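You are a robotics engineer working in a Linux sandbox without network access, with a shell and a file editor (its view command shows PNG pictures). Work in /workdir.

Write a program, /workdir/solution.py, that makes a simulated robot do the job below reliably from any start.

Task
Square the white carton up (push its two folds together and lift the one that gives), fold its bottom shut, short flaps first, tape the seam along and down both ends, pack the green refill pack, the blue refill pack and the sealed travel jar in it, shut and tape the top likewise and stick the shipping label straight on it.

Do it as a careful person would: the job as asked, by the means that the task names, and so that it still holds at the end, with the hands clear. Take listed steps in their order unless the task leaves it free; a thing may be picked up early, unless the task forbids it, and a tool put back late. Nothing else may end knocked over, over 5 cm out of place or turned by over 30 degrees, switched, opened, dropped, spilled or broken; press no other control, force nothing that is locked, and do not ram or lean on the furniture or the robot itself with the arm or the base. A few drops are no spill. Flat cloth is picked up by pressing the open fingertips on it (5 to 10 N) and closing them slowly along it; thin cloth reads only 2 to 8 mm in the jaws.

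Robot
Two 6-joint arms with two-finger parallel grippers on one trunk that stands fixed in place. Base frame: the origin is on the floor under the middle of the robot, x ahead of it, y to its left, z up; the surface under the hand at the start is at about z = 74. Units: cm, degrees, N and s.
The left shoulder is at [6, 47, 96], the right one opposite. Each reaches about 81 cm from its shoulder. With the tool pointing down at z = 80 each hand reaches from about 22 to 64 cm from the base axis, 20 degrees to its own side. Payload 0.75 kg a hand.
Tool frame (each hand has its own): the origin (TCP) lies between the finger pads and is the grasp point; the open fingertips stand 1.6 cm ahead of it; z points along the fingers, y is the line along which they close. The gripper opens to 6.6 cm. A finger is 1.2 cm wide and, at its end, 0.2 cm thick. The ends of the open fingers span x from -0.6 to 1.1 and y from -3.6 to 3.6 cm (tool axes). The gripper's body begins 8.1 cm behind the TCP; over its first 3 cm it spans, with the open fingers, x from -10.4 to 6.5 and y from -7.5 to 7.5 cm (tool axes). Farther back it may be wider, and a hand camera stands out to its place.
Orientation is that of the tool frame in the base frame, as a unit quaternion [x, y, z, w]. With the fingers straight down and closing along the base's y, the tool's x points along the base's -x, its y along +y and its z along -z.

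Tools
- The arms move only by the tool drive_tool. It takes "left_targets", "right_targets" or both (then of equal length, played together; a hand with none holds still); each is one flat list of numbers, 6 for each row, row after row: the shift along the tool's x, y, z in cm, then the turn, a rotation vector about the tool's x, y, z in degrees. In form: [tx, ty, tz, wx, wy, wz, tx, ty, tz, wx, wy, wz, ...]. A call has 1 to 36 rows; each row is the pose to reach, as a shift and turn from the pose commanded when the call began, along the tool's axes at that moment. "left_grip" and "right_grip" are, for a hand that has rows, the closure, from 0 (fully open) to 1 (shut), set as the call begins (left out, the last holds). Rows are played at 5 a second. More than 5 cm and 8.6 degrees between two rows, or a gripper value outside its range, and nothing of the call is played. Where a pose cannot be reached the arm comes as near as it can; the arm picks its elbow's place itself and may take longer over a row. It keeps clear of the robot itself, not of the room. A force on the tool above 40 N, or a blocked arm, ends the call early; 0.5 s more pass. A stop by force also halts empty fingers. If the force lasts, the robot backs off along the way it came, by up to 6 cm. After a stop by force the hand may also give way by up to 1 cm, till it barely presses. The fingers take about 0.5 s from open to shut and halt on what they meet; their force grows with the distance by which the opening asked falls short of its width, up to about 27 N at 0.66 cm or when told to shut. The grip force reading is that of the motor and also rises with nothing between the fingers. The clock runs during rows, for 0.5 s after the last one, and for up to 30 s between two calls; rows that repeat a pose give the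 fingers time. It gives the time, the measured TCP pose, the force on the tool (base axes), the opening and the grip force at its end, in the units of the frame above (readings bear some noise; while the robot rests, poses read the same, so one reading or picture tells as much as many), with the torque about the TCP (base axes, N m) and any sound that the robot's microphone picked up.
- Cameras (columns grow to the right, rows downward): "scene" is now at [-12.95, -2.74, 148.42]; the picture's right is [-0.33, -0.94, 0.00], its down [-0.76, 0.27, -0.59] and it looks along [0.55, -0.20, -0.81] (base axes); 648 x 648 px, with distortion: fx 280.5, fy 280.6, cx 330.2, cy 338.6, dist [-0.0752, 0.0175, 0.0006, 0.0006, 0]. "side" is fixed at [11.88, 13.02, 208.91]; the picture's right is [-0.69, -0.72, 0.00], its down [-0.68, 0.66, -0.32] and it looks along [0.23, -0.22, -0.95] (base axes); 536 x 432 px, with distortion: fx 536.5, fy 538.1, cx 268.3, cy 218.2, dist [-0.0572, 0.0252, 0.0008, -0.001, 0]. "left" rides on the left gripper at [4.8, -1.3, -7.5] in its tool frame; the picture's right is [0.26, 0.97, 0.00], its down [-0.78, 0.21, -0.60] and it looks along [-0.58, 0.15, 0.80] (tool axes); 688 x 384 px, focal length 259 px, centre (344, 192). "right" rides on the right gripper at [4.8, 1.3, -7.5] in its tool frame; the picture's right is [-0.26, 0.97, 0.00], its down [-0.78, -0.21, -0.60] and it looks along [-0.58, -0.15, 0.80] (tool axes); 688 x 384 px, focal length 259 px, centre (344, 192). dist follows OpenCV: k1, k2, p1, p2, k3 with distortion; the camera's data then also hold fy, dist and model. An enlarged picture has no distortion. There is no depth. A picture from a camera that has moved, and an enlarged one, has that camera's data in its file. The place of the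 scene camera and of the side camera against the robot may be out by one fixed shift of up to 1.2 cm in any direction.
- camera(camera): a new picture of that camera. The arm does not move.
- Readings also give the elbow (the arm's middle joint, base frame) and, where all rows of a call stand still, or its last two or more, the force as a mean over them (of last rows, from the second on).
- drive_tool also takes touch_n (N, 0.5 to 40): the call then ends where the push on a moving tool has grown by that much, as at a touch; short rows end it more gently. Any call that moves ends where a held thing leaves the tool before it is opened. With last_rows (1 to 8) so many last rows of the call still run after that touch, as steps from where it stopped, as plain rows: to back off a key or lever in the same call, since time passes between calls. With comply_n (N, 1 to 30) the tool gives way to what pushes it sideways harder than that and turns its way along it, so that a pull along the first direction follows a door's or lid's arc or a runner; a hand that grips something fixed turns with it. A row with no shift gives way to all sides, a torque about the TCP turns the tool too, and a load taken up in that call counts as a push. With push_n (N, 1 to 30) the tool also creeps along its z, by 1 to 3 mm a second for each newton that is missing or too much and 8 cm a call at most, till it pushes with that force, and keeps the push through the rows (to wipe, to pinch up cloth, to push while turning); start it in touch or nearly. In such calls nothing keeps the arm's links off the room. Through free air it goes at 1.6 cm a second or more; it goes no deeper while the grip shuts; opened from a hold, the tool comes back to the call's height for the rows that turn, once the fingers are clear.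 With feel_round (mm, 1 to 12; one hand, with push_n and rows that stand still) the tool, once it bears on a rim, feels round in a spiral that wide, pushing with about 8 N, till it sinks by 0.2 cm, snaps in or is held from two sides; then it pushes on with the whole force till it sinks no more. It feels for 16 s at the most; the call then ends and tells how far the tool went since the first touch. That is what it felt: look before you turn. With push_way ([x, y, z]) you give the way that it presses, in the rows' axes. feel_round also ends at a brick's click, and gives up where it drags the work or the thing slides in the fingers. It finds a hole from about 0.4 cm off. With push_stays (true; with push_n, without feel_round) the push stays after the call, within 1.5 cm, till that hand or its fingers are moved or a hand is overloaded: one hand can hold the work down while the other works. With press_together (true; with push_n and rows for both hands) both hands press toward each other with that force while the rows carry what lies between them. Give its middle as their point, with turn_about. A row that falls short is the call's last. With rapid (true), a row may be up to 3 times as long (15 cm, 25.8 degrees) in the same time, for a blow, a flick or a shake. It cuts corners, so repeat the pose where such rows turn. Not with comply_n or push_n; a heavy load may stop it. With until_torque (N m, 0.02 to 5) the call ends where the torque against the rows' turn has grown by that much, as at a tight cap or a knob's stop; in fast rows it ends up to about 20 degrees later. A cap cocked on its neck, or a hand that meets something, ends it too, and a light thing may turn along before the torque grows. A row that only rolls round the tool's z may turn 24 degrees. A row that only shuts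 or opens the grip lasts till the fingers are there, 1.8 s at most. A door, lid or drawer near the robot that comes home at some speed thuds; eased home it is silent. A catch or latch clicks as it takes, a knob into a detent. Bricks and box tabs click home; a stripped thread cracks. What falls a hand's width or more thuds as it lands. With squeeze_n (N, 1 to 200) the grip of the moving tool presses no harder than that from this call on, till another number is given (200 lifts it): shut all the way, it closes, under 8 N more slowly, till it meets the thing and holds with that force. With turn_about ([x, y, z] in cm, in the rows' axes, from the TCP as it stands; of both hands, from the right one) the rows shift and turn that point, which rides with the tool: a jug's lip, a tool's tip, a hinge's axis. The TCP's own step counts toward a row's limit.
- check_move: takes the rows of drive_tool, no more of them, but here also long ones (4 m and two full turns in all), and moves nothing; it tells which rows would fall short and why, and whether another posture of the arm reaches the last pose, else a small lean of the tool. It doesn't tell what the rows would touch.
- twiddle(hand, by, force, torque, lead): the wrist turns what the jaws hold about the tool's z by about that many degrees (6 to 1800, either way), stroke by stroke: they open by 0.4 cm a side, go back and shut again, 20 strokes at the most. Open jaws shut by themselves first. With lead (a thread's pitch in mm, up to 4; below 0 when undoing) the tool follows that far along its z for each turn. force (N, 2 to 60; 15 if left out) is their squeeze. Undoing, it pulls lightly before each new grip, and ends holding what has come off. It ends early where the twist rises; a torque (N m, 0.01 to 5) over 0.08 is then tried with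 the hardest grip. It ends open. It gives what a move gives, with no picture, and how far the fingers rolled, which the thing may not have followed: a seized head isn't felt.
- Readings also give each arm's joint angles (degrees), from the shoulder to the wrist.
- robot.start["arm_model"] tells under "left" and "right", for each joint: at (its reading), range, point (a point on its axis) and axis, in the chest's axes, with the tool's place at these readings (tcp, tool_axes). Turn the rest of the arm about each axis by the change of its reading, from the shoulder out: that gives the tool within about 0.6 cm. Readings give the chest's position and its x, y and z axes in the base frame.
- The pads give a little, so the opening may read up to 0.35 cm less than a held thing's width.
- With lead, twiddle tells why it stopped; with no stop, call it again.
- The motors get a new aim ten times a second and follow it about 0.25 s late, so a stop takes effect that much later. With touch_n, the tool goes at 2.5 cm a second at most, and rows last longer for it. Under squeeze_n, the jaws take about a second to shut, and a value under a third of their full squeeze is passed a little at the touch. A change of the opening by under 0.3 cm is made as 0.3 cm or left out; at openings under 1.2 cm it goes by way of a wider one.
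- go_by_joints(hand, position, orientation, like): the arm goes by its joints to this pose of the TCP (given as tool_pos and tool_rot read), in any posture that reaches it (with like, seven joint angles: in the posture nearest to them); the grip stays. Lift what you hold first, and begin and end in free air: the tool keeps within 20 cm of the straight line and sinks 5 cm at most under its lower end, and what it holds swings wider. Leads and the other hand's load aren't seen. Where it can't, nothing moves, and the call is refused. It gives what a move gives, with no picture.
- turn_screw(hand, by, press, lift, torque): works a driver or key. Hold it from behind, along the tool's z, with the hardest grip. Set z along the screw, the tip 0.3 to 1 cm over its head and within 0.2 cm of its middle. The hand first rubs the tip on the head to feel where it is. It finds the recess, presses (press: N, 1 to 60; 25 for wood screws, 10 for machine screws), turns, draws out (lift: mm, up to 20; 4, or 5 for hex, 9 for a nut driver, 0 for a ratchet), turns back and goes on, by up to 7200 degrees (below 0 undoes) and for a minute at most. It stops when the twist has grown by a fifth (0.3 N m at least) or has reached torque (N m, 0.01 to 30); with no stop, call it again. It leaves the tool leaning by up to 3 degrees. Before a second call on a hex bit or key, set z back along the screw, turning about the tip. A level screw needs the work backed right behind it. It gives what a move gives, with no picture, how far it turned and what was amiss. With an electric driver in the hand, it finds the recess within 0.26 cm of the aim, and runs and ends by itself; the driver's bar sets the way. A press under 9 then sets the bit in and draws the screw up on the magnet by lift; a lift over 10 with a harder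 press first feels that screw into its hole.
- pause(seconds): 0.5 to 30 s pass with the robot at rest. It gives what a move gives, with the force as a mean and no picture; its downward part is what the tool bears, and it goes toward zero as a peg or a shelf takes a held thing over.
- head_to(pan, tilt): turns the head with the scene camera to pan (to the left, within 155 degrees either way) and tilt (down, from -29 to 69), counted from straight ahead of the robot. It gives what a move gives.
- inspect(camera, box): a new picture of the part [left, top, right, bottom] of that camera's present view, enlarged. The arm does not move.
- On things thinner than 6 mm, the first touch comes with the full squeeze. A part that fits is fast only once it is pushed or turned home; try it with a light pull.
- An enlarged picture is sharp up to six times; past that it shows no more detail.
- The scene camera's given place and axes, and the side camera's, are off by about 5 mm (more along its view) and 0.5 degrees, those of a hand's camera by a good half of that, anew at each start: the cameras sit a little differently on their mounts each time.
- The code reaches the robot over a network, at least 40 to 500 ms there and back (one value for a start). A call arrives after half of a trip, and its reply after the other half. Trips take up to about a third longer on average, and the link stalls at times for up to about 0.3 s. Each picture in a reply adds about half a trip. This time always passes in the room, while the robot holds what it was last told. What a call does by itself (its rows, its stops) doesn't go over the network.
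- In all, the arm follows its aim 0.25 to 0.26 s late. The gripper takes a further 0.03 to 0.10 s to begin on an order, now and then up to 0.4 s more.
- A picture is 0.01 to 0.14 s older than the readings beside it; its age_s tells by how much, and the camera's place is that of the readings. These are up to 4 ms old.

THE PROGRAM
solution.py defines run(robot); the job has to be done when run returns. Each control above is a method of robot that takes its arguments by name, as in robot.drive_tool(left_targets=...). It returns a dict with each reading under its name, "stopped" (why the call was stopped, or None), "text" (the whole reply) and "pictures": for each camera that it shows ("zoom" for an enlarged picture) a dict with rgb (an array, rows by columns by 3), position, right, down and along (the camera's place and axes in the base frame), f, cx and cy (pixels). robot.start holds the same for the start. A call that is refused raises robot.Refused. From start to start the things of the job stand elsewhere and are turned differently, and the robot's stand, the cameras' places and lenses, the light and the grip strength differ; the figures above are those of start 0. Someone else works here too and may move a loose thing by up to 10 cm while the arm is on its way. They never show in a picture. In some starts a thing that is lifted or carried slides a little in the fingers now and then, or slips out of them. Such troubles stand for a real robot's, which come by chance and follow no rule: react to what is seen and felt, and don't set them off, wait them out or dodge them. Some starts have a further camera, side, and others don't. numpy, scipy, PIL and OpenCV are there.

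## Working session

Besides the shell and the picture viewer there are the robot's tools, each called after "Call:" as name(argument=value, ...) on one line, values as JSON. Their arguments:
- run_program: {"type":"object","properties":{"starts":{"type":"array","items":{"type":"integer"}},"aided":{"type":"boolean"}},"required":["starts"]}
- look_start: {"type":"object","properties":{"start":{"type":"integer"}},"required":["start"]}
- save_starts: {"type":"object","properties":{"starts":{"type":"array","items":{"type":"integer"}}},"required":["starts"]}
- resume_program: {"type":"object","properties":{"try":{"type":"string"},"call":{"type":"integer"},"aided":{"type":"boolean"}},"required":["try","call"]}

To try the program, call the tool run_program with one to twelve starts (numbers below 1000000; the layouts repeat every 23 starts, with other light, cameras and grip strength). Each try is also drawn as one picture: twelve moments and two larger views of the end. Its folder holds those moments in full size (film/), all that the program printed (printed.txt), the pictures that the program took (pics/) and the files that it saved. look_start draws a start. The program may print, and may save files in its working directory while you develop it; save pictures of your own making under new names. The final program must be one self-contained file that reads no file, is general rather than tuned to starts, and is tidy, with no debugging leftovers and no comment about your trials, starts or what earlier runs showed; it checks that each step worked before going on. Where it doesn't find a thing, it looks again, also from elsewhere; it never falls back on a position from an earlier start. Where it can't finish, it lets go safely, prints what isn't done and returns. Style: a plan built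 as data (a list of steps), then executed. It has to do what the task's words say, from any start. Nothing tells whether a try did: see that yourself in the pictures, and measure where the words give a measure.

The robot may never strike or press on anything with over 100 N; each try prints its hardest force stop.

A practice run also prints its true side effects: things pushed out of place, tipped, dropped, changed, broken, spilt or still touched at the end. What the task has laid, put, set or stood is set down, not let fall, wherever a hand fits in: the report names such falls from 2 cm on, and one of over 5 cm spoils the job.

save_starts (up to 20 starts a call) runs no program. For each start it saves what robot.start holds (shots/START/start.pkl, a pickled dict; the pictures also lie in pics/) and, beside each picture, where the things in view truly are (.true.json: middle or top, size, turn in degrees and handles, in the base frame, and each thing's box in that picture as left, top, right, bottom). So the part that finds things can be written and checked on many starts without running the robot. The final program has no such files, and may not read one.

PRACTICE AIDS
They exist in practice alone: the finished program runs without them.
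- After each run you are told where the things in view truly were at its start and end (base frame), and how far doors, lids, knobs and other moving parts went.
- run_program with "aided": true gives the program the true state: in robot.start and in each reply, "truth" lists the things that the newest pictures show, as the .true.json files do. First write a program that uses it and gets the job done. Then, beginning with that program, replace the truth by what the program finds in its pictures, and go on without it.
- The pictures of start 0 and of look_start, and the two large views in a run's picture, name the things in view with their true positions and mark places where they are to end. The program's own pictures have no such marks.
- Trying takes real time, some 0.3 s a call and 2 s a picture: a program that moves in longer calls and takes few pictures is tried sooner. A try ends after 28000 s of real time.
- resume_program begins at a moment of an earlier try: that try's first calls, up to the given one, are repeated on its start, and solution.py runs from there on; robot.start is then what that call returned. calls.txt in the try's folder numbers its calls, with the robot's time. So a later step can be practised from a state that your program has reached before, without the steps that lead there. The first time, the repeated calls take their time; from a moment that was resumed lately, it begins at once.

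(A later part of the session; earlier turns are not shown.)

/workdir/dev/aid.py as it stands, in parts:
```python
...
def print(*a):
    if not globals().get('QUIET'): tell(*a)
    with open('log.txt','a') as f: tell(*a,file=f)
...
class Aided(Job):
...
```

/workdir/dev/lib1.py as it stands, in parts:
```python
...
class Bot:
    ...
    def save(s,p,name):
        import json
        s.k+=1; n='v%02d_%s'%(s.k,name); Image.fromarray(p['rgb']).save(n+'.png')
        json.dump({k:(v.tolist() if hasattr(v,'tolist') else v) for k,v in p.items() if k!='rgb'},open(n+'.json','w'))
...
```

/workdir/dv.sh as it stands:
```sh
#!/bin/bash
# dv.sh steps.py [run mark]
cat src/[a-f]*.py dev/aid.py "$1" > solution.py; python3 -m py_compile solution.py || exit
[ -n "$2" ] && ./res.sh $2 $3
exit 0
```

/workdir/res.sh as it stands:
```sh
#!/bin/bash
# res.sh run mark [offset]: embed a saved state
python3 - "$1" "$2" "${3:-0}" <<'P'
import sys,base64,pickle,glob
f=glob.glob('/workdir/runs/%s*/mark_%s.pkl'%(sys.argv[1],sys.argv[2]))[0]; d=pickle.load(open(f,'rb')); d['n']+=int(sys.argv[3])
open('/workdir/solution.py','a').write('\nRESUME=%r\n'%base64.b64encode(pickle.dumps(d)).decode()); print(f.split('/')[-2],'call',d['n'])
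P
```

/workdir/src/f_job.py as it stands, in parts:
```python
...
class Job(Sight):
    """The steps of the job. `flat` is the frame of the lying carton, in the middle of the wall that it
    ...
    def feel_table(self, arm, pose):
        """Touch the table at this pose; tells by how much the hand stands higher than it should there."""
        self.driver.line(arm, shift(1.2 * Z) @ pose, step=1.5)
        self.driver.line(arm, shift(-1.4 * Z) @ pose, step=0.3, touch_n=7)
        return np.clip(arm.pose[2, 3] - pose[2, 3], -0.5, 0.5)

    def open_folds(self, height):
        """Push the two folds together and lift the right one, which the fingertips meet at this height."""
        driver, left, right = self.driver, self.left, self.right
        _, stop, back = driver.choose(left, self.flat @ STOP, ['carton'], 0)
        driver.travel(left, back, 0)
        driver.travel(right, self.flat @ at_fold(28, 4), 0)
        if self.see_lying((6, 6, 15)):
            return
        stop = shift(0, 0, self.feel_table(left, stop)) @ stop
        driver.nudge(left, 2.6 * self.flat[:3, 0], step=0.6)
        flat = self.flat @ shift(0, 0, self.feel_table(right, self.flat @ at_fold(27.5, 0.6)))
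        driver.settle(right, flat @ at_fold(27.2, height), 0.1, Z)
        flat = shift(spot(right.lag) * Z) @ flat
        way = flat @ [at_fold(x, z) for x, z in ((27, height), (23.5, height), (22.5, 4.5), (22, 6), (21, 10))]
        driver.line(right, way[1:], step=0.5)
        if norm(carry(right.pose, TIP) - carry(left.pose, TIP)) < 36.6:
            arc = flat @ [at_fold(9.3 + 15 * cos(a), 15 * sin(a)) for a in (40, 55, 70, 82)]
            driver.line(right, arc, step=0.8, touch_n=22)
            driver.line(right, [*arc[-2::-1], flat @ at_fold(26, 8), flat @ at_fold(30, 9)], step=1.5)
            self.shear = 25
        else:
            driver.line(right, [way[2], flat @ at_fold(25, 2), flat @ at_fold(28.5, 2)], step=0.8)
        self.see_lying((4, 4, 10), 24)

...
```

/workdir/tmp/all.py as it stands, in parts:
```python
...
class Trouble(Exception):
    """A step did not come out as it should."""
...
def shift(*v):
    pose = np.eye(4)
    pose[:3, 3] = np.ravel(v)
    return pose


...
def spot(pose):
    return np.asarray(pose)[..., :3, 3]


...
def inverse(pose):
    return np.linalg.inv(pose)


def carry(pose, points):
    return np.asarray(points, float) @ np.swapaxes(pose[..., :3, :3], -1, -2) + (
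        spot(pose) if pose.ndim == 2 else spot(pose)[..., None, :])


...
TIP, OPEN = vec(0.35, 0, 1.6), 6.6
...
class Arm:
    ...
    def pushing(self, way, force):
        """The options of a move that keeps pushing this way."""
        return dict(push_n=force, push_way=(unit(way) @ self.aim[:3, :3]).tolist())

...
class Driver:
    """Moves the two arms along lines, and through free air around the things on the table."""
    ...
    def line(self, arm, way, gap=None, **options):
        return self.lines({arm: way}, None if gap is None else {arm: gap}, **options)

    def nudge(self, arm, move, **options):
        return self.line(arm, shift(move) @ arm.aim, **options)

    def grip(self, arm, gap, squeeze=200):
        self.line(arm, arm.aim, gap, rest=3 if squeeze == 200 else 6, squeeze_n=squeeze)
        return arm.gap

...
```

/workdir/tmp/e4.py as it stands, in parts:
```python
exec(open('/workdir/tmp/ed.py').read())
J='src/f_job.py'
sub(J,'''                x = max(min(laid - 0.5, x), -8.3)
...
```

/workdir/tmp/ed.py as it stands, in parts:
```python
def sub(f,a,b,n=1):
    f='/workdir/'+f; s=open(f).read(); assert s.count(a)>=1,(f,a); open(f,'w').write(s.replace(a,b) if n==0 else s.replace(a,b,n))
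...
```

```bash
cd /workdir; head -32 runs/144_start1146/log.txt | cut -c1-150; grep -c "lying" runs/14[23]*/log.txt; for r in 143 142; do for d in runs/${r}_*; do echo -n "$d "; awk '/^#3 /,/^#4 /' $d/log.txt | grep lying | sed 's/.* sh \([0-9]*\) q.*/\1/' | tr '\n' ' '; echo; done; done
```

```text
   v10 lying (40.8 -24.6 74.0 y-89) sh 2 q 0.67 
     [136] r tip [7.9 0.8 6.6] err [-0.1  0.8  0.3] F [-0.5  1.8  4. ] w 6.6 
   v11 lying (40.8 -24.6 74.0 y-89) sh 2 q 0.66 true (41.1 -24.4 y-88) z 74.7 sh 2
     [140] r tip [7.8 0.8 1.8] err [-0.2  0.7  0.5] F [-1.7  2.1  4. ] w 6.6 
     [141] r tip [11.  -0.2  1.2] err [-1.4  1.2  0.5] F [-5.7  4.2  8. ] w 6.5 
     [142] r tip [12.6 -1.2  1.2] err [-1.1  1.5  0.5] F [-6.4 10.3 11.5] w 6.5 
     [143] r tip [13.7 -2.8  7.8] err [-0.1 -0.  -0.9] F [ 0.8 -0.3 -6.2] w 6.6 
   v12 lying (38.6 -29.5 74.0 y-89) sh 2 q 0.67 true (39.0 -29.3 y-89) z 74.7 sh 2
     [147] l tip [-17.   -0.1   2.9] err [ 0.  -0.1 -0.1] F [-7.7 -4.8  7.5] w 0.0 
     [148] r tip [28.7 -0.   4.1] err [ 0.2 -0.   0.4] F [-5.1 -7.6  2. ] w 0.0 
   v13 lying (38.6 -29.5 74.0 y-89) sh 2 q 0.71 true (39.0 -29.3 y-89) z 74.7 sh 2
     [153] l tip [-12.8  -0.2   1.2] err [-0.  -0.2 -0.1] F [-10.4  -8.5   6.4] w 0.0 
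     [154] l tip [-12.8  -0.3  -0. ] err [0. 0. 0.] F [ 0.3 -0.6  0.2] w 0.0 STOP
     [155] l tip [-10.4  -0.    0.7] err [-0.2  0.3  0.7] F [-16.9  -8.5   7.2] w 0.0 
     [156] r tip [28.5  0.4  1.9] err [0.5 0.4 0.5] F [1.9 1.2 3.7] w 0.0 
     [157] r tip [28.4  0.3  0.1] err [-0. -0.  0.] F [-0.5 -1.   0.8] w 0.0 STOP
     [158] r tip [28.4  0.2  0.1] err [ 0.  -0.1 -0.2] F [ 2.1  2.2 -4.1] w 0.0 
     [159] r tip [28.3  0.2  0.1] err [-0.1 -0.1 -0.4] F [ 3.3  6.2 -6.7] w 0.0 
     [160] r tip [28.2  0.1  0.2] err [-0.2 -0.2 -0.5] F [ 4.3  5.9 -8.5] w 0.0 
     [161] r tip [23.  -0.1  9.7] err [ 1.4 -0.1 -0.3] F [ 9.3  3.8 -5.6] w 0.0 
     [162] r tip [21.5  0.5 13.7] err [ 0.  0. -0.] F [-0.3  0.7  1.2] w 0.0 STOP
     [163] r tip [30.4 -0.3  8.8] err [-0.1 -0.3 -0.3] F [-6.7 -7.9  0.9] w 0.0 
   v14 lying (39.5 -26.5 74.0 y-89) sh 2 q 0.73 true (39.9 -26.3 y-89) z 74.7 sh 2
   v15 lying (39.5 -26.5 74.0 y-89) sh 2 q 0.68 true (39.9 -26.3 y-89) z 74.7 sh 2
     [170] l tip [-7.6 -0.1  6.5] err [-0.4  1.1  0.6] F [18.4 10.3 -9. ] w 0.0 
     [171] l tip [-79.  -16.7  32.9] err [-0.2 -0.2  0.6] F [-1.3  5.2  4. ] w 0.0 
     [173] r tip [7.7 0.  6. ] err [-0.3  0.  -0.3] F [-3.  10.7 -3.7] w 6.6 
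   v16 lying (39.5 -26.5 74.0 y-89) sh 2 q 0.66 true (39.9 -26.3 y-89) z 74.7 sh 2
     [178] r tip [7.8 0.6 1.7] err [-0.3  0.7  0.4] F [-1.   2.6  5.1] w 6.6 
     [179] r tip [9.  0.7 1.1] err [-1.5  0.9  0.5] F [-7.1  5.9 12.7] w 6.5 
     [180] r tip [10.9  0.1  1.2] err [-1.1  1.3  0.5] F [-6.5  8.9 11. ] w 6.5 
     [181] r tip [11.   0.   1.2] err [-0.7  1.5  0.5] F [-4.2 10.9  9. ] w 6.5 
runs/142_start1104/log.txt:10
runs/142_start1105/log.txt:10
runs/142_start1106/log.txt:13
runs/142_start1107/log.txt:10
runs/142_start1109/log.txt:10
runs/142_start1112/log.txt:13
runs/142_start1113/log.txt:10
runs/142_start1118/log.txt:10
runs/142_start1120/log.txt:10
runs/142_start1122/log.txt:30
runs/143_start1127/log.txt:12
runs/143_start1129/log.txt:8
runs/143_start1134/log.txt:13
runs/143_start1136/log.txt:11
runs/143_start1137/log.txt:10
runs/143_start1144/log.txt:18
runs/143_start1145/log.txt:8
runs/143_start1146/log.txt:45
runs/143_start1148/log.txt:12
runs/143_start1149/log.txt:10
runs/143_start1127 2 2 2 2 2 2 37 86 
runs/143_start1129 2 2 32 87 
runs/143_start1134 2 2 2 2 3 3 3 33 88 
runs/143_start1136 4 4 4 4 33 87 
runs/143_start1137 2 3 3 3 36 86 
runs/143_start1144 2 2 2 2 2 2 5 5 5 9 9 9 26 87 
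runs/143_start1145 2 2 34 82 
runs/143_start1146 2 2 2 2 2 2 2 2 2 2 2 2 2 2 2 2 2 2 2 2 2 2 2 2 2 2 2 3 3 3 3 3 2 2 2 2 2 2 2 2 2 2 2 
runs/143_start1148 2 2 2 2 35 87 
runs/143_start1149 2 2 2 2 35 87 
runs/142_start1104 87 87 
runs/142_start1105 87 87 
runs/142_start1106 81 81 
runs/142_start1107 86 86 
runs/142_start1109 87 87 
runs/142_start1112 
runs/142_start1113 86 86 
runs/142_start1118 88 88 
runs/142_start1120 88 88 
runs/142_start1122 
```

```bash
cd /workdir; cat > tmp/e1.py <<'E'
exec(open('/workdir/tmp/ed.py').read())
F='src/f_job.py'
sub(F,"""        stop = shift(0, 0, self.feel_table(left, stop)) @ stop
        driver.nudge(left, 2.6 * self.flat[:3, 0], step=0.6)
""","""        self.feel_table(left, stop)
        for way in 0 * X, 2.6 * self.flat[:3, 0]:
            driver.nudge(left, way, step=0.3, rest=4, push_stays=True, **left.pushing(-Z, 5))
""")
E
python3 tmp/e1.py; cat > dev/s2.py <<'E'
LOUD=('square_up',)
UPTO=4
TRIES=1
QUIET=1
_of=Job.open_folds
def of(j,h):
    j.cnt=getattr(j,'cnt',0)+1
    if j.cnt>4: raise Trouble('enough')
    _of(j,h)
Job.open_folds=of
E
./dv.sh dev/s2.py 143_start1146 3
```

```text
143_start1146 call 132
```

Call:
resume_program(try="143_start1146", call=132, aided=true)

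```text
start 1146: the program ran to its end; ended at 388 s after 38 calls; force stops 0; side effects: none; picture: runs/145_start1146/film.png
truly, at the start (base frame, cm): white carton middle [41.1, -24.4, 74.2], turned -88.0 degrees; refill pack middle [29.1, 13.2, 76.0], turned -68.0 degrees; white carton inside top [35.6, -24.6, 81.8], turned -88.0 degrees; refill pack middle [24.8, -4.4, 76.0], turned 132.0 degrees; sealed travel jar middle [51.0, 10.7, 79.1], turned 162.0 degrees; shipping label middle [48.6, -3.2, 81.5], turned -82.0 degrees; label feeder middle [51.1, -2.9, 77.7], turned -82.0 degrees; white carton left bottom flap middle [31.5, -21.1, 74.8], turned to 0.0 degrees (shut 90.0, open 0.0); white carton left wall middle [41.0, -20.9, 74.8], turned to 2.0 degrees (shut 90.0, open 0.0); white carton front bottom flap middle [31.2, -24.7, 74.2], turned to 0.0 degrees (shut 90.0, open 0.0); white carton left top flap middle [50.5, -20.6, 74.8], turned to 0.0 degrees (shut 90.0, open 0.0); white carton back bottom flap middle [31.6, -39.7, 75.1], turned to 0.0 degrees (shut 90.0, open 0.0); white carton front top flap middle [51.0, -24.1, 74.2], turned to 0.0 degrees (shut 90.0, open 0.0); white carton back wall middle [41.5, -39.4, 75.1], turned to 178.0 degrees (shut 90.0, open 0.0)
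truly, at the end (base frame, cm): white carton middle [38.9, -28.7, 74.2], turned -87.0 degrees; refill pack middle [60.2, 33.4, 76.0], turned 0.0 degrees; white carton inside top [33.5, -29.0, 81.8], turned -87.0 degrees; refill pack middle [37.4, 33.2, 76.0], turned 180.0 degrees; sealed travel jar middle [48.5, 33.3, 79.1], turned 162.0 degrees; shipping label middle [48.6, -3.2, 81.5], turned -82.0 degrees; white carton back wall middle [39.0, -29.8, 89.5], turned to 94.2 degrees (shut 90.0, open 0.0); white carton right wall middle [39.6, -40.4, 81.8], turned to 85.8 degrees (shut 90.0, open 0.0); white carton back top flap middle [48.9, -29.2, 89.5], turned to 0.0 degrees (shut 90.0, open 0.0); white carton back bottom flap middle [29.1, -30.3, 89.5], turned to 0.0 degrees (shut 90.0, open 0.0); white carton right top flap middle [49.1, -39.9, 81.8], turned to -0.0 degrees (shut 90.0, open 0.0); white carton right bottom flap middle [30.1, -40.9, 81.8], turned to -0.0 degrees (shut 90.0, open 0.0); white carton left wall middle [38.4, -18.1, 81.9], turned to 85.8 degrees (shut 90.0, open 0.0); white carton front top flap middle [48.8, -28.1, 74.2], turned to 0.5 degrees (shut 90.0, open 0.0); white carton front bottom flap middle [29.1, -29.2, 74.2], turned to 0.1 degrees (shut 90.0, open 0.0); white carton left top flap middle [47.8, -17.5, 81.9], turned to 0.0 degrees (shut 90.0, open 0.0)
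truly, parts that move: white carton left bottom flap turns from 90 (shut) to 0 (open) degrees: 0 at the start, 0 to 0 on the way, 0 at the end; white carton left wall turns from 90 (shut) to 0 (open) degrees: 2 at the start, 2 to 135 on the way, 85.8 at the end; white carton front bottom flap turns from 90 (shut) to 0 (open) degrees: 0 at the start, 0 to 0.1 on the way, 0.1 at the end; white carton left top flap turns from 90 (shut) to 0 (open) degrees: 0 at the start, 0 to 0 on the way, 0 at the end; white carton back bottom flap turns from 90 (shut) to 0 (open) degrees: 0 at the start, 0 to 0 on the way, 0 at the end; white carton front top flap turns from 90 (shut) to 0 (open) degrees: 0 at the start, 0 to 0.5 on the way, 0.5 at the end; white carton back wall turns from 90 (shut) to 0 (open) degrees: 178 at the start, 45 to 178 on the way, 94.2 at the end; white carton right bottom flap turns from 90 (shut) to 0 (open) degrees: -0 at the start, -0 to -0 on the way, -0 at the end
end 170 The carton is packed, taped and labelled.
```

```bash
cd /workdir; tail -n +8 runs/145_start1146/log.txt | cut -c1-150 | head -60
```

```text
     [140] r tip [12.8 -1.5  1.1] err [-0.   1.8  0.4] F [ 0.2 10.2 10.8] w 6.5 
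     [141] r tip [12.8 -3.4  7.8] err [-0. -0. -1.] F [ 0.6 -0.4 -8.3] w 6.6 
   v12 lying (38.5 -29.3 74.0 y-89) sh 2 q 0.67 true (38.8 -29.1 y-88) z 74.7 sh 2
     [143] l tip [-16.9  -0.2   2.9] err [ 0.1 -0.2 -0.1] F [-6.5 -4.2  7.5] w 0.0 
     [144] r tip [28.7 -0.1  4.1] err [ 0.2 -0.1  0.4] F [-5.2 -7.3  1.9] w 0.0 
   v13 lying (38.6 -29.3 74.0 y-89) sh 2 q 0.71 true (38.8 -29.1 y-88) z 74.7 sh 2
     [147] l tip [-12.8  -0.3   1.1] err [-0.  -0.3 -0.2] F [-10.5  -8.1   5.7] w 0.0 
     [148] l tip [-12.7  -0.5  -0. ] err [-0.  0.  0.] F [ 1.   0.5 -2.2] w 0.0 STOP
     [149] l tip [-12.5  -0.3  -0. ] err [0.2 0.2 0.4] F [-9.1 -6.9 12.9] w 0.0 
     [150] l tip [-10.3   0.4  -0. ] err [-0.2  0.9  0.4] F [-11.9  -6.1   9. ] w 0.0 
     [151] r tip [28.4  0.3  2. ] err [0.4 0.2 0.5] F [1.6 1.3 4.2] w 0.0 
     [152] r tip [28.2 -0.   0.1] err [-0. -0.  0.] F [-2.7 -2.2  1. ] w 0.0 STOP
     [153] r tip [28.2 -0.1  0.1] err [ 0.  -0.1 -0.2] F [-1.   0.1 -2.2] w 0.0 
     [154] r tip [28.2 -0.1  0.1] err [-0.  -0.1 -0.4] F [-0.9  1.4 -3.6] w 0.0 
     [155] r tip [28.1 -0.1  0.1] err [-0.  -0.1 -0.5] F [ 0.8  2.8 -6.2] w 0.0 
     [156] r tip [23.6  0.3 10.1] err [2.1 0.2 0.1] F [12.8  3.6  1.3] w 0.0 
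     [157] r tip [12.2  0.6 15.1] err [0.3 0.6 0.2] F [ 3.9 10.2  3.7] w 0.0 
     [158] r tip [30.2 -0.1  9. ] err [-0.3 -0.1  0. ] F [-6.7 -7.7  0.1] w 0.0 
   v14 lying (38.9 -30.5 74.0 y-89) sh 36 q 0.71 true (39.3 -30.3 y-88) z 78.7 sh 35
     [160] r tip [21.8  0.1 12.3] err [ 0.3  0.1 -0.2] F [ 6.6 10.  -2.7] w 6.6 
     [162] r tip [20.8  0.4  8.7] err [0.3 0.4 0.3] F [0.6 0.3 3.3] w 6.6 
     [163] r tip [ 6.7  0.7 14.3] err [ 1.6  0.7 -0.1] F [ 8.3  9.2 -0.6] w 6.6 
     [164] r tip [ 6.6  0.9 14.1] err [1.5 0.9 0.4] F [ 8.4  3.9 11.8] w 6.6 
     [165] l tip [-16.6  -1.   -0.1] err [-0.2 -0.2 -2.6] F [  8.3   6.1 -12. ] w 0.0 
     [166] l tip [-83.1 -15.5  32.6] err [-0.2 -0.3  0.2] F [-2.4  5.6  3.8] w 0.0 
     [168] r tip [-0.8  0.8  9.8] err [0.4 0.8 0.4] F [ 4.  -3.  14.9] w 6.5 
     [169] r tip [ 8.2 -0.  20.3] err [-0.  -0.  -0.9] F [-1.3 -0.3 -6.9] w 6.6 
   v15 lying (38.6 -28.8 74.0 y-87) sh 86 q 0.71 true (38.9 -28.7 y-87) z 81.8 sh 86
#4 square_up done: call 170 t=388 cpu 10 margin 0.1 rss 330
The carton is packed, taped and labelled.
```

```bash
cd /workdir; cat > dev/s3.py <<'E'
LOUD=()
UPTO=19
TRIES=1
QUIET=1
_lw=Aided.lower
def lw(j,place):
    pl=Driver.play
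    def play2(d,paths,*a,**k):
        r=pl(d,paths,*a,**k); v=d.robot.camera(camera='left'); j.k+=1; Image.fromarray(np.asarray(v['pictures']['left']['rgb'])).save('v%03d_j.png'%j.k)
        t=[t for t in d.robot.fresh if 'jar' in t['name']]; A=j.top[:3,:3]; l=j.left
        print('  ',j.k,'tip',carry(inverse(j.top)@l.pose,TIP),'err',(spot(l.pose)-spot(l.aim))@A,'F',l.force@A,'w',l.gap,*[(carry(inverse(j.top),x['centre']),x['tilt']) for x in t]); return r
    Driver.play=play2; j.driver.line(j.left,j.left.aim)
    return _lw(j,place)
Aided.lower=lw
E
./dv.sh dev/s3.py 143_start1127 18
```

```text
143_start1127 call 410
```

Call:
resume_program(try="143_start1127", call=410, aided=true)

```text
start 1127: the program ran to its end; ended at 923 s after 32 calls; force stops 0; side effects: none; picture: runs/146_start1127/film.png
truly, at the start (base frame, cm): white carton middle [47.8, -23.3, 74.2], turned -80.0 degrees; refill pack middle [31.2, 4.2, 76.0], turned -88.0 degrees; white carton inside top [42.4, -24.3, 81.8], turned -80.0 degrees; refill pack middle [40.9, 2.7, 76.0], turned 113.0 degrees; sealed travel jar middle [41.4, 14.2, 79.1], turned -78.0 degrees; shipping label middle [55.4, 3.3, 81.5], turned -67.0 degrees; label feeder middle [57.8, 4.3, 77.7], turned -67.0 degrees; white carton left bottom flap middle [37.8, -21.5, 74.8], turned to 0.0 degrees (shut 90.0, open 0.0); white carton front bottom flap middle [38.0, -25.1, 74.2], turned to 0.0 degrees (shut 90.0, open 0.0); white carton left wall middle [47.1, -19.9, 74.8], turned to 2.0 degrees (shut 90.0, open 0.0); white carton back bottom flap middle [40.7, -39.8, 75.1], turned to 0.0 degrees (shut 90.0, open 0.0); white carton back wall middle [50.4, -38.1, 75.1], turned to 178.0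 degrees (shut 90.0, open 0.0); white carton left top flap middle [56.5, -18.2, 74.8], turned to 0.0 degrees (shut 90.0, open 0.0); white carton front top flap middle [57.5, -21.6, 74.2], turned to 0.0 degrees (shut 90.0, open 0.0)
truly, at the end (base frame, cm): white carton middle [40.2, 5.0, 80.2], turned -92.0 degrees; refill pack middle [33.8, 12.3, 76.7], turned -7.0 degrees; white carton inside top [32.5, 5.3, 74.8], turned -92.0 degrees; refill pack middle [33.5, -1.6, 76.7], turned 2.0 degrees; sealed travel jar middle [35.0, 4.0, 79.7], turned -83.0 degrees; shipping label middle [55.4, 3.3, 81.5], turned -67.0 degrees; white carton left top flap middle [32.9, 16.4, 89.7], turned to 0.8 degrees (shut 90.0, open 0.0); white carton back top flap middle [24.8, 5.5, 90.1], turned to -0.9 degrees (shut 90.0, open 0.0); white carton front top flap middle [42.8, 4.9, 89.1], turned to -42.7 degrees (shut 90.0, open 0.0); white carton right top flap middle [32.1, -5.9, 89.7], turned to 1.0 degrees (shut 90.0, open 0.0); white carton left wall middle [32.9, 16.4, 80.2], turned to 89.5 degrees (shut 90.0, open 0.0); white carton back wall middle [24.8, 5.5, 80.2], turned to 90.5 degrees (shut 90.0, open 0.0); white carton right wall middle [32.1, -5.9, 80.2], turned to 89.5 degrees (shut 90.0, open 0.0); white carton left bottom flap middle [32.8, 12.6, 74.6], turned to 90.0 degrees (shut 90.0, open 0.0); white carton front bottom flap middle [36.4, 5.2, 74.2], turned to 90.3 degrees (shut 90.0, open 0.0); white carton back bottom flap middle [28.7, 5.3, 74.2], turned to 90.3 degrees (shut 90.0, open 0.0)
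truly, parts that move: white carton left bottom flap turns from 90 (shut) to 0 (open) degrees: 0 at the start, 0 to 172 on the way, 90 at the end; white carton front bottom flap turns from 90 (shut) to 0 (open) degrees: 0 at the start, 0 to 91.1 on the way, 90.3 at the end; white carton left wall turns from 90 (shut) to 0 (open) degrees: 2 at the start, 2 to 135 on the way, 89.5 at the end; white carton back bottom flap turns from 90 (shut) to 0 (open) degrees: 0 at the start, -6.7 to 91.3 on the way, 90.3 at the end; white carton back wall turns from 90 (shut) to 0 (open) degrees: 178 at the start, 45 to 178 on the way, 90.5 at the end; white carton left top flap turns from 90 (shut) to 0 (open) degrees: 0 at the start, -3.7 to 0.8 on the way, 0.8 at the end; white carton front top flap turns from 90 (shut) to 0 (open) degrees: 0 at the start, -84.9 to 5.8 on the way, -42.7 at the end; white carton back top flap turns from 90 (shut) to 0 (open) degrees: 0 at the start, -4.6 to 5.9 on the way, -0.9 at the end
end 442 The carton is packed, taped and labelled.
```

```bash
cd /workdir; cat runs/146_start1127/log.txt | cut -c1-190 | head -60
```

```text
   v72 top (33.0 5.2 86.3 y-92) sh 90 [  2.   3.  -2. -40.] q 0.53 true (32.5 5.2 y-92) z 86.2 tilt 0 sh 90 btf=0 ftf=-42 ltf=0 rtf=1
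   v73 green pack q 0.81 (-7.0 1.1 -9.6 y83) inside True true [ 6.8  0.7 -9.6] y-86 t0 | [-7.1  0.6 -9.6] y85 t0 || box [-0.  -0.5 -0. ] y-1 t0 btf=0 ftf=-42
   v74 blue pack q 0.86 (7.2 1.0 -9.6 y94) inside True true [ 6.8  0.7 -9.6] y-86 t0 | [-7.1  0.6 -9.6] y85 t0 || box [-0.  -0.5 -0. ] y-1 t0 btf=0 ftf=-42
   v75 hand jar (60.4 37.6 79.1 y0) -> (60.3 37.6 79.1 y0) q 0.92
   v76 top (33.0 5.2 86.3 y-92) sh 90 [  2.   3.  -2. -40.] q 0.51 true (32.5 5.2 y-92) z 86.2 tilt 0 sh 90 btf=0 ftf=-42 ltf=0 rtf=1
   77 tip [ 0.3  2.3 12.7] err [ 0.1 -0.2  0.4] F [3.4 1.1 3.8] w 5.22 (array([ 0.3,  1.8, 10. ]), 0)
   78 tip [0.3 2.4 2.2] err [ 0.2 -0.2  0.4] F [2.1 0.8 3.3] w 5.22 (array([ 0.2,  1.9, -0.5]), 1)
   79 tip [ 0.1  2.4 -1.6] err [ 0.2 -0.2  0.6] F [1.2 0.2 3.7] w 5.22 (array([ 0. ,  1.8, -4.3]), 1)
   80 tip [ 0.1  2.8 -4.1] err [0.2 0.2 1.1] F [1.4 1.4 9.1] w 5.22 (array([ 0. ,  2.2, -6.8]), 0)
   lowered in 6 calls, off [-0.1  0.4  0.1] aside [-0.  0.  0.] F [ 1.3 -1.5  9.1]
   81 tip [ 0.1  2.9 -4.1] err [0.2 0.2 1.1] F [3.5 2.5 0.2] w 6.6 (array([ 0. ,  2.2, -6.8]), 0)
   82 tip [-0.   2.4  8.7] err [-0.1  0.  -1.1] F [ 0.6  1.1 -6.4] w 6.6 (array([ 1.1,  2.1, -6.6]), 4)
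   83 tip [-3.   0.1 10.5] err [ 0.1  0.1 -0.5] F [11.3 11.5  0.3] w 6.6 (array([ 1.1,  2.1, -6.6]), 4)
   v84 jar q 0.76 (0.8 2.6 -6.5 y90) inside True true [ 1.1  2.1 -6.6] y9 t4 | [ 6.8  0.8 -9.6] y-86 t0 | [-7.1  0.6 -9.6] y85 t0 || box [-0.  -0.5 -0. ] y-0 t0 btf=0 ftf=-42
#19 pack done: call 442 t=921 cpu 8 margin 1.5 rss 311
The carton is packed, taped and labelled.
```

```bash
cd /workdir; cat > dev/s3.py <<'E'
LOUD=()
UPTO=19
TRIES=1
QUIET=1
_lw=Aided.lower
def tellj(j,tag):
    d=j.driver; v=d.robot.camera(camera='left')
    t=[t for t in d.robot.fresh if 'jar' in t['name']]; A=j.top[:3,:3]; l=j.left
    print('  ',tag,'tip',carry(inverse(j.top)@l.pose,TIP).round(2).tolist(),'err',(spot(l.pose)-spot(l.aim))@A,'F',l.force@A,'w',l.gap,*[(carry(inverse(j.top),x['centre']),x['tilt']) for x in t])
def lw(j,place):
    g=_lw(j,place); d=j.driver; l=j.left; tellj(j,'down')
    for k in range(10):
        d.nudge(l,0.4*Z); tellj(j,k)
    g=_lw(j,place); tellj(j,'down')
    d.nudge(l,(0.8-spot(l.lag)[2])*Z); tellj(j,'eased'); d.grip(l,OPEN); tellj(j,'open')
    for k in range(4):
        d.nudge(l,0.8*Z); tellj(j,k)
    raise Trouble('enough')
Aided.lower=lw
Job.recover=lambda j:False
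E
./dv.sh dev/s3.py 143_start1127 18
```

```text
143_start1127 call 410
```

Call:
resume_program(try="143_start1127", call=410, aided=true)

```text
start 1127: the program ran to its end; ended at 936 s after 58 calls; force stops 0; side effects: none; picture: runs/147_start1127/film.png
truly, at the start (base frame, cm): white carton middle [47.8, -23.3, 74.2], turned -80.0 degrees; refill pack middle [31.2, 4.2, 76.0], turned -88.0 degrees; white carton inside top [42.4, -24.3, 81.8], turned -80.0 degrees; refill pack middle [40.9, 2.7, 76.0], turned 113.0 degrees; sealed travel jar middle [41.4, 14.2, 79.1], turned -78.0 degrees; shipping label middle [55.4, 3.3, 81.5], turned -67.0 degrees; label feeder middle [57.8, 4.3, 77.7], turned -67.0 degrees; white carton left bottom flap middle [37.8, -21.5, 74.8], turned to 0.0 degrees (shut 90.0, open 0.0); white carton front bottom flap middle [38.0, -25.1, 74.2], turned to 0.0 degrees (shut 90.0, open 0.0); white carton left wall middle [47.1, -19.9, 74.8], turned to 2.0 degrees (shut 90.0, open 0.0); white carton back bottom flap middle [40.7, -39.8, 75.1], turned to 0.0 degrees (shut 90.0, open 0.0); white carton back wall middle [50.4, -38.1, 75.1], turned to 178.0 degrees (shut 90.0, open 0.0); white carton left top flap middle [56.5, -18.2, 74.8], turned to 0.0 degrees (shut 90.0, open 0.0); white carton front top flap middle [57.5, -21.6, 74.2], turned to 0.0 degrees (shut 90.0, open 0.0)
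truly, at the end (base frame, cm): white carton middle [40.2, 5.0, 80.2], turned -92.0 degrees; refill pack middle [33.8, 12.3, 76.7], turned -7.0 degrees; white carton inside top [32.5, 5.3, 74.8], turned -92.0 degrees; refill pack middle [33.5, -1.6, 76.7], turned 2.0 degrees; sealed travel jar middle [34.4, 5.5, 79.5], turned -81.0 degrees; shipping label middle [55.4, 3.3, 81.5], turned -67.0 degrees; white carton front top flap middle [42.8, 5.0, 89.1], turned to -42.7 degrees (shut 90.0, open 0.0); white carton back top flap middle [24.8, 5.5, 90.1], turned to -0.9 degrees (shut 90.0, open 0.0); white carton left top flap middle [32.9, 16.4, 89.7], turned to 0.8 degrees (shut 90.0, open 0.0); white carton back wall middle [24.8, 5.5, 80.2], turned to 90.5 degrees (shut 90.0, open 0.0); white carton right top flap middle [32.1, -5.9, 89.7], turned to 1.0 degrees (shut 90.0, open 0.0); white carton front bottom flap middle [36.4, 5.2, 74.2], turned to 90.3 degrees (shut 90.0, open 0.0); white carton left wall middle [32.9, 16.4, 80.2], turned to 89.5 degrees (shut 90.0, open 0.0); white carton right wall middle [32.1, -5.9, 80.2], turned to 89.5 degrees (shut 90.0, open 0.0); white carton back bottom flap middle [28.7, 5.3, 74.2], turned to 90.2 degrees (shut 90.0, open 0.0); white carton left bottom flap middle [32.8, 12.6, 74.6], turned to 90.0 degrees (shut 90.0, open 0.0)
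truly, parts that move: white carton left bottom flap turns from 90 (shut) to 0 (open) degrees: 0 at the start, 0 to 90 on the way, 90 at the end; white carton front bottom flap turns from 90 (shut) to 0 (open) degrees: 0 at the start, 0 to 90.3 on the way, 90.3 at the end; white carton left wall turns from 90 (shut) to 0 (open) degrees: 2 at the start, 2 to 89.5 on the way, 89.5 at the end; white carton back bottom flap turns from 90 (shut) to 0 (open) degrees: 0 at the start, 0 to 90.3 on the way, 90.2 at the end; white carton back wall turns from 90 (shut) to 0 (open) degrees: 178 at the start, 90.5 to 178 on the way, 90.5 at the end; white carton left top flap turns from 90 (shut) to 0 (open) degrees: 0 at the start, 0 to 0.8 on the way, 0.8 at the end; white carton front top flap turns from 90 (shut) to 0 (open) degrees: 0 at the start, -42.7 to 0 on the way, -42.7 at the end; white carton back top flap turns from 90 (shut) to 0 (open) degrees: -0.9 at the start, -0.9 to -0.9 on the way, -0.9 at the end
TROUBLE 19 pack ('jar', 0) Trouble('enough') [('pack', 2129), ('lw', 2577)] call 467
end 468 Not done: pack the travel jar
```

```bash
cd /workdir; cat runs/147_start1127/log.txt | cut -c1-190 | tail -n +6 | head -60
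```

```text
   lowered in 3 calls, off [0.2 0.3 0.1] aside [-0. -0. -0.] F [-0.3 -0.3  9.3]
   down tip [0.37, 2.7, -4.12] err [0.3 0.1 1.1] F [ 0.3 -0.3  9.3] w 5.22 (array([ 0.2,  2.1, -6.8]), 0)
   0 tip [0.38, 2.71, -4.12] err [0.3 0.1 0.7] F [0.3 0.2 5.7] w 5.22 (array([ 0.2,  2.1, -6.8]), 0)
   1 tip [0.31, 2.67, -4.12] err [0.3 0.1 0.3] F [4.6 2.6 1.1] w 5.22 (array([ 0.2,  2. , -6.8]), 0)
   2 tip [0.08, 2.54, -4.1] err [ 0.  -0.  -0.1] F [-0.7 -0.6 -1.4] w 5.22 (array([-0.1,  1.9, -6.8]), 1)
   3 tip [-0.11, 2.42, -4.07] err [-0.1 -0.1 -0.5] F [ 1.2  0.4 -2.8] w 5.22 (array([-0.3,  1.8, -6.8]), 1)
   4 tip [-0.23, 2.33, -4.06] err [-0.2 -0.2 -0.9] F [ 2.2  1.6 -5.6] w 5.22 (array([-0.5,  1.6, -6.7]), 2)
   5 tip [-0.4, 2.24, -4.03] err [-0.4 -0.3 -1.2] F [-0.6  0.3 -7.6] w 5.22 (array([-0.7,  1.5, -6.7]), 3)
   6 tip [-0.48, 2.21, -3.79] err [-0.5 -0.3 -1.4] F [ 1.6  0.4 -8.7] w 5.22 (array([-0.7,  1.5, -6.4]), 3)
   7 tip [-0.5, 2.18, -3.41] err [-0.5 -0.3 -1.4] F [ 1.4  0.6 -7.5] w 5.22 (array([-0.7,  1.5, -6.1]), 3)
   8 tip [-0.5, 2.19, -3.03] err [-0.5 -0.3 -1.4] F [ 1.4  0.9 -7.4] w 5.22 (array([-0.8,  1.5, -5.7]), 3)
   9 tip [-0.46, 2.23, -2.65] err [-0.4 -0.3 -1.4] F [ 0.5  2.1 -8.1] w 5.22 (array([-0.7,  1.5, -5.3]), 3)
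   lowered in 4 calls, off [0.3 0.1 0.1] aside [-0. -0. -0.] F [ 1.4 -1.3  9.7]
   down tip [0.47, 2.57, -4.14] err [0.3 0.2 1.1] F [1.2 1.4 9.7] w 5.22 (array([ 0.3,  1.9, -6.8]), 0)
   eased tip [-0.04, 2.22, -4.08] err [-0.2 -0.2 -0.7] F [ 0.4 -0.1 -4.4] w 5.22 (array([-0.3,  1.6, -6.7]), 2)
   open tip [-0.08, 2.11, -4.05] err [-0.2 -0.3 -0.7] F [-1.9 -0.8 -3.3] w 6.6 (array([-0.4,  1.4, -6.8]), 0)
   0 tip [-0.27, 2.03, -3.77] err [-0.4 -0.3 -1.2] F [-0.   0.7 -7. ] w 6.6 (array([-0.4,  1.4, -6.8]), 0)
   1 tip [-0.32, 2.08, -3.03] err [-0.4 -0.3 -1.3] F [ 0.5  1.1 -6.4] w 6.6 (array([-0.4,  1.4, -6.8]), 0)
   2 tip [-0.23, 2.15, -2.21] err [-0.3 -0.2 -1.3] F [ 0.3  0.2 -6.8] w 6.6 (array([-0.4,  1.4, -6.8]), 0)
   3 tip [-0.23, 2.16, -1.38] err [-0.3 -0.2 -1.2] F [ 1.   0.4 -6.7] w 6.6 (array([-0.4,  1.4, -6.8]), 0)
TROUBLE 19 pack ('jar', 0) Trouble('enough') [('pack', 2129), ('lw', 2577)] call 467
   at l tip [35.1  5.3 84.9] err [-0.2  0.3 -1.2] F [ 0.4 -1.  -6.7] w 6.6 ease 9.7
   at r tip [ 21.7 -70.1 106.6] err [ 0.1 -0.1  0.2] F [-0.2  0.4  0.5] w 0.0 ease 8.3
Could not pack the travel jar: enough.
Not done: pack the travel jar
```

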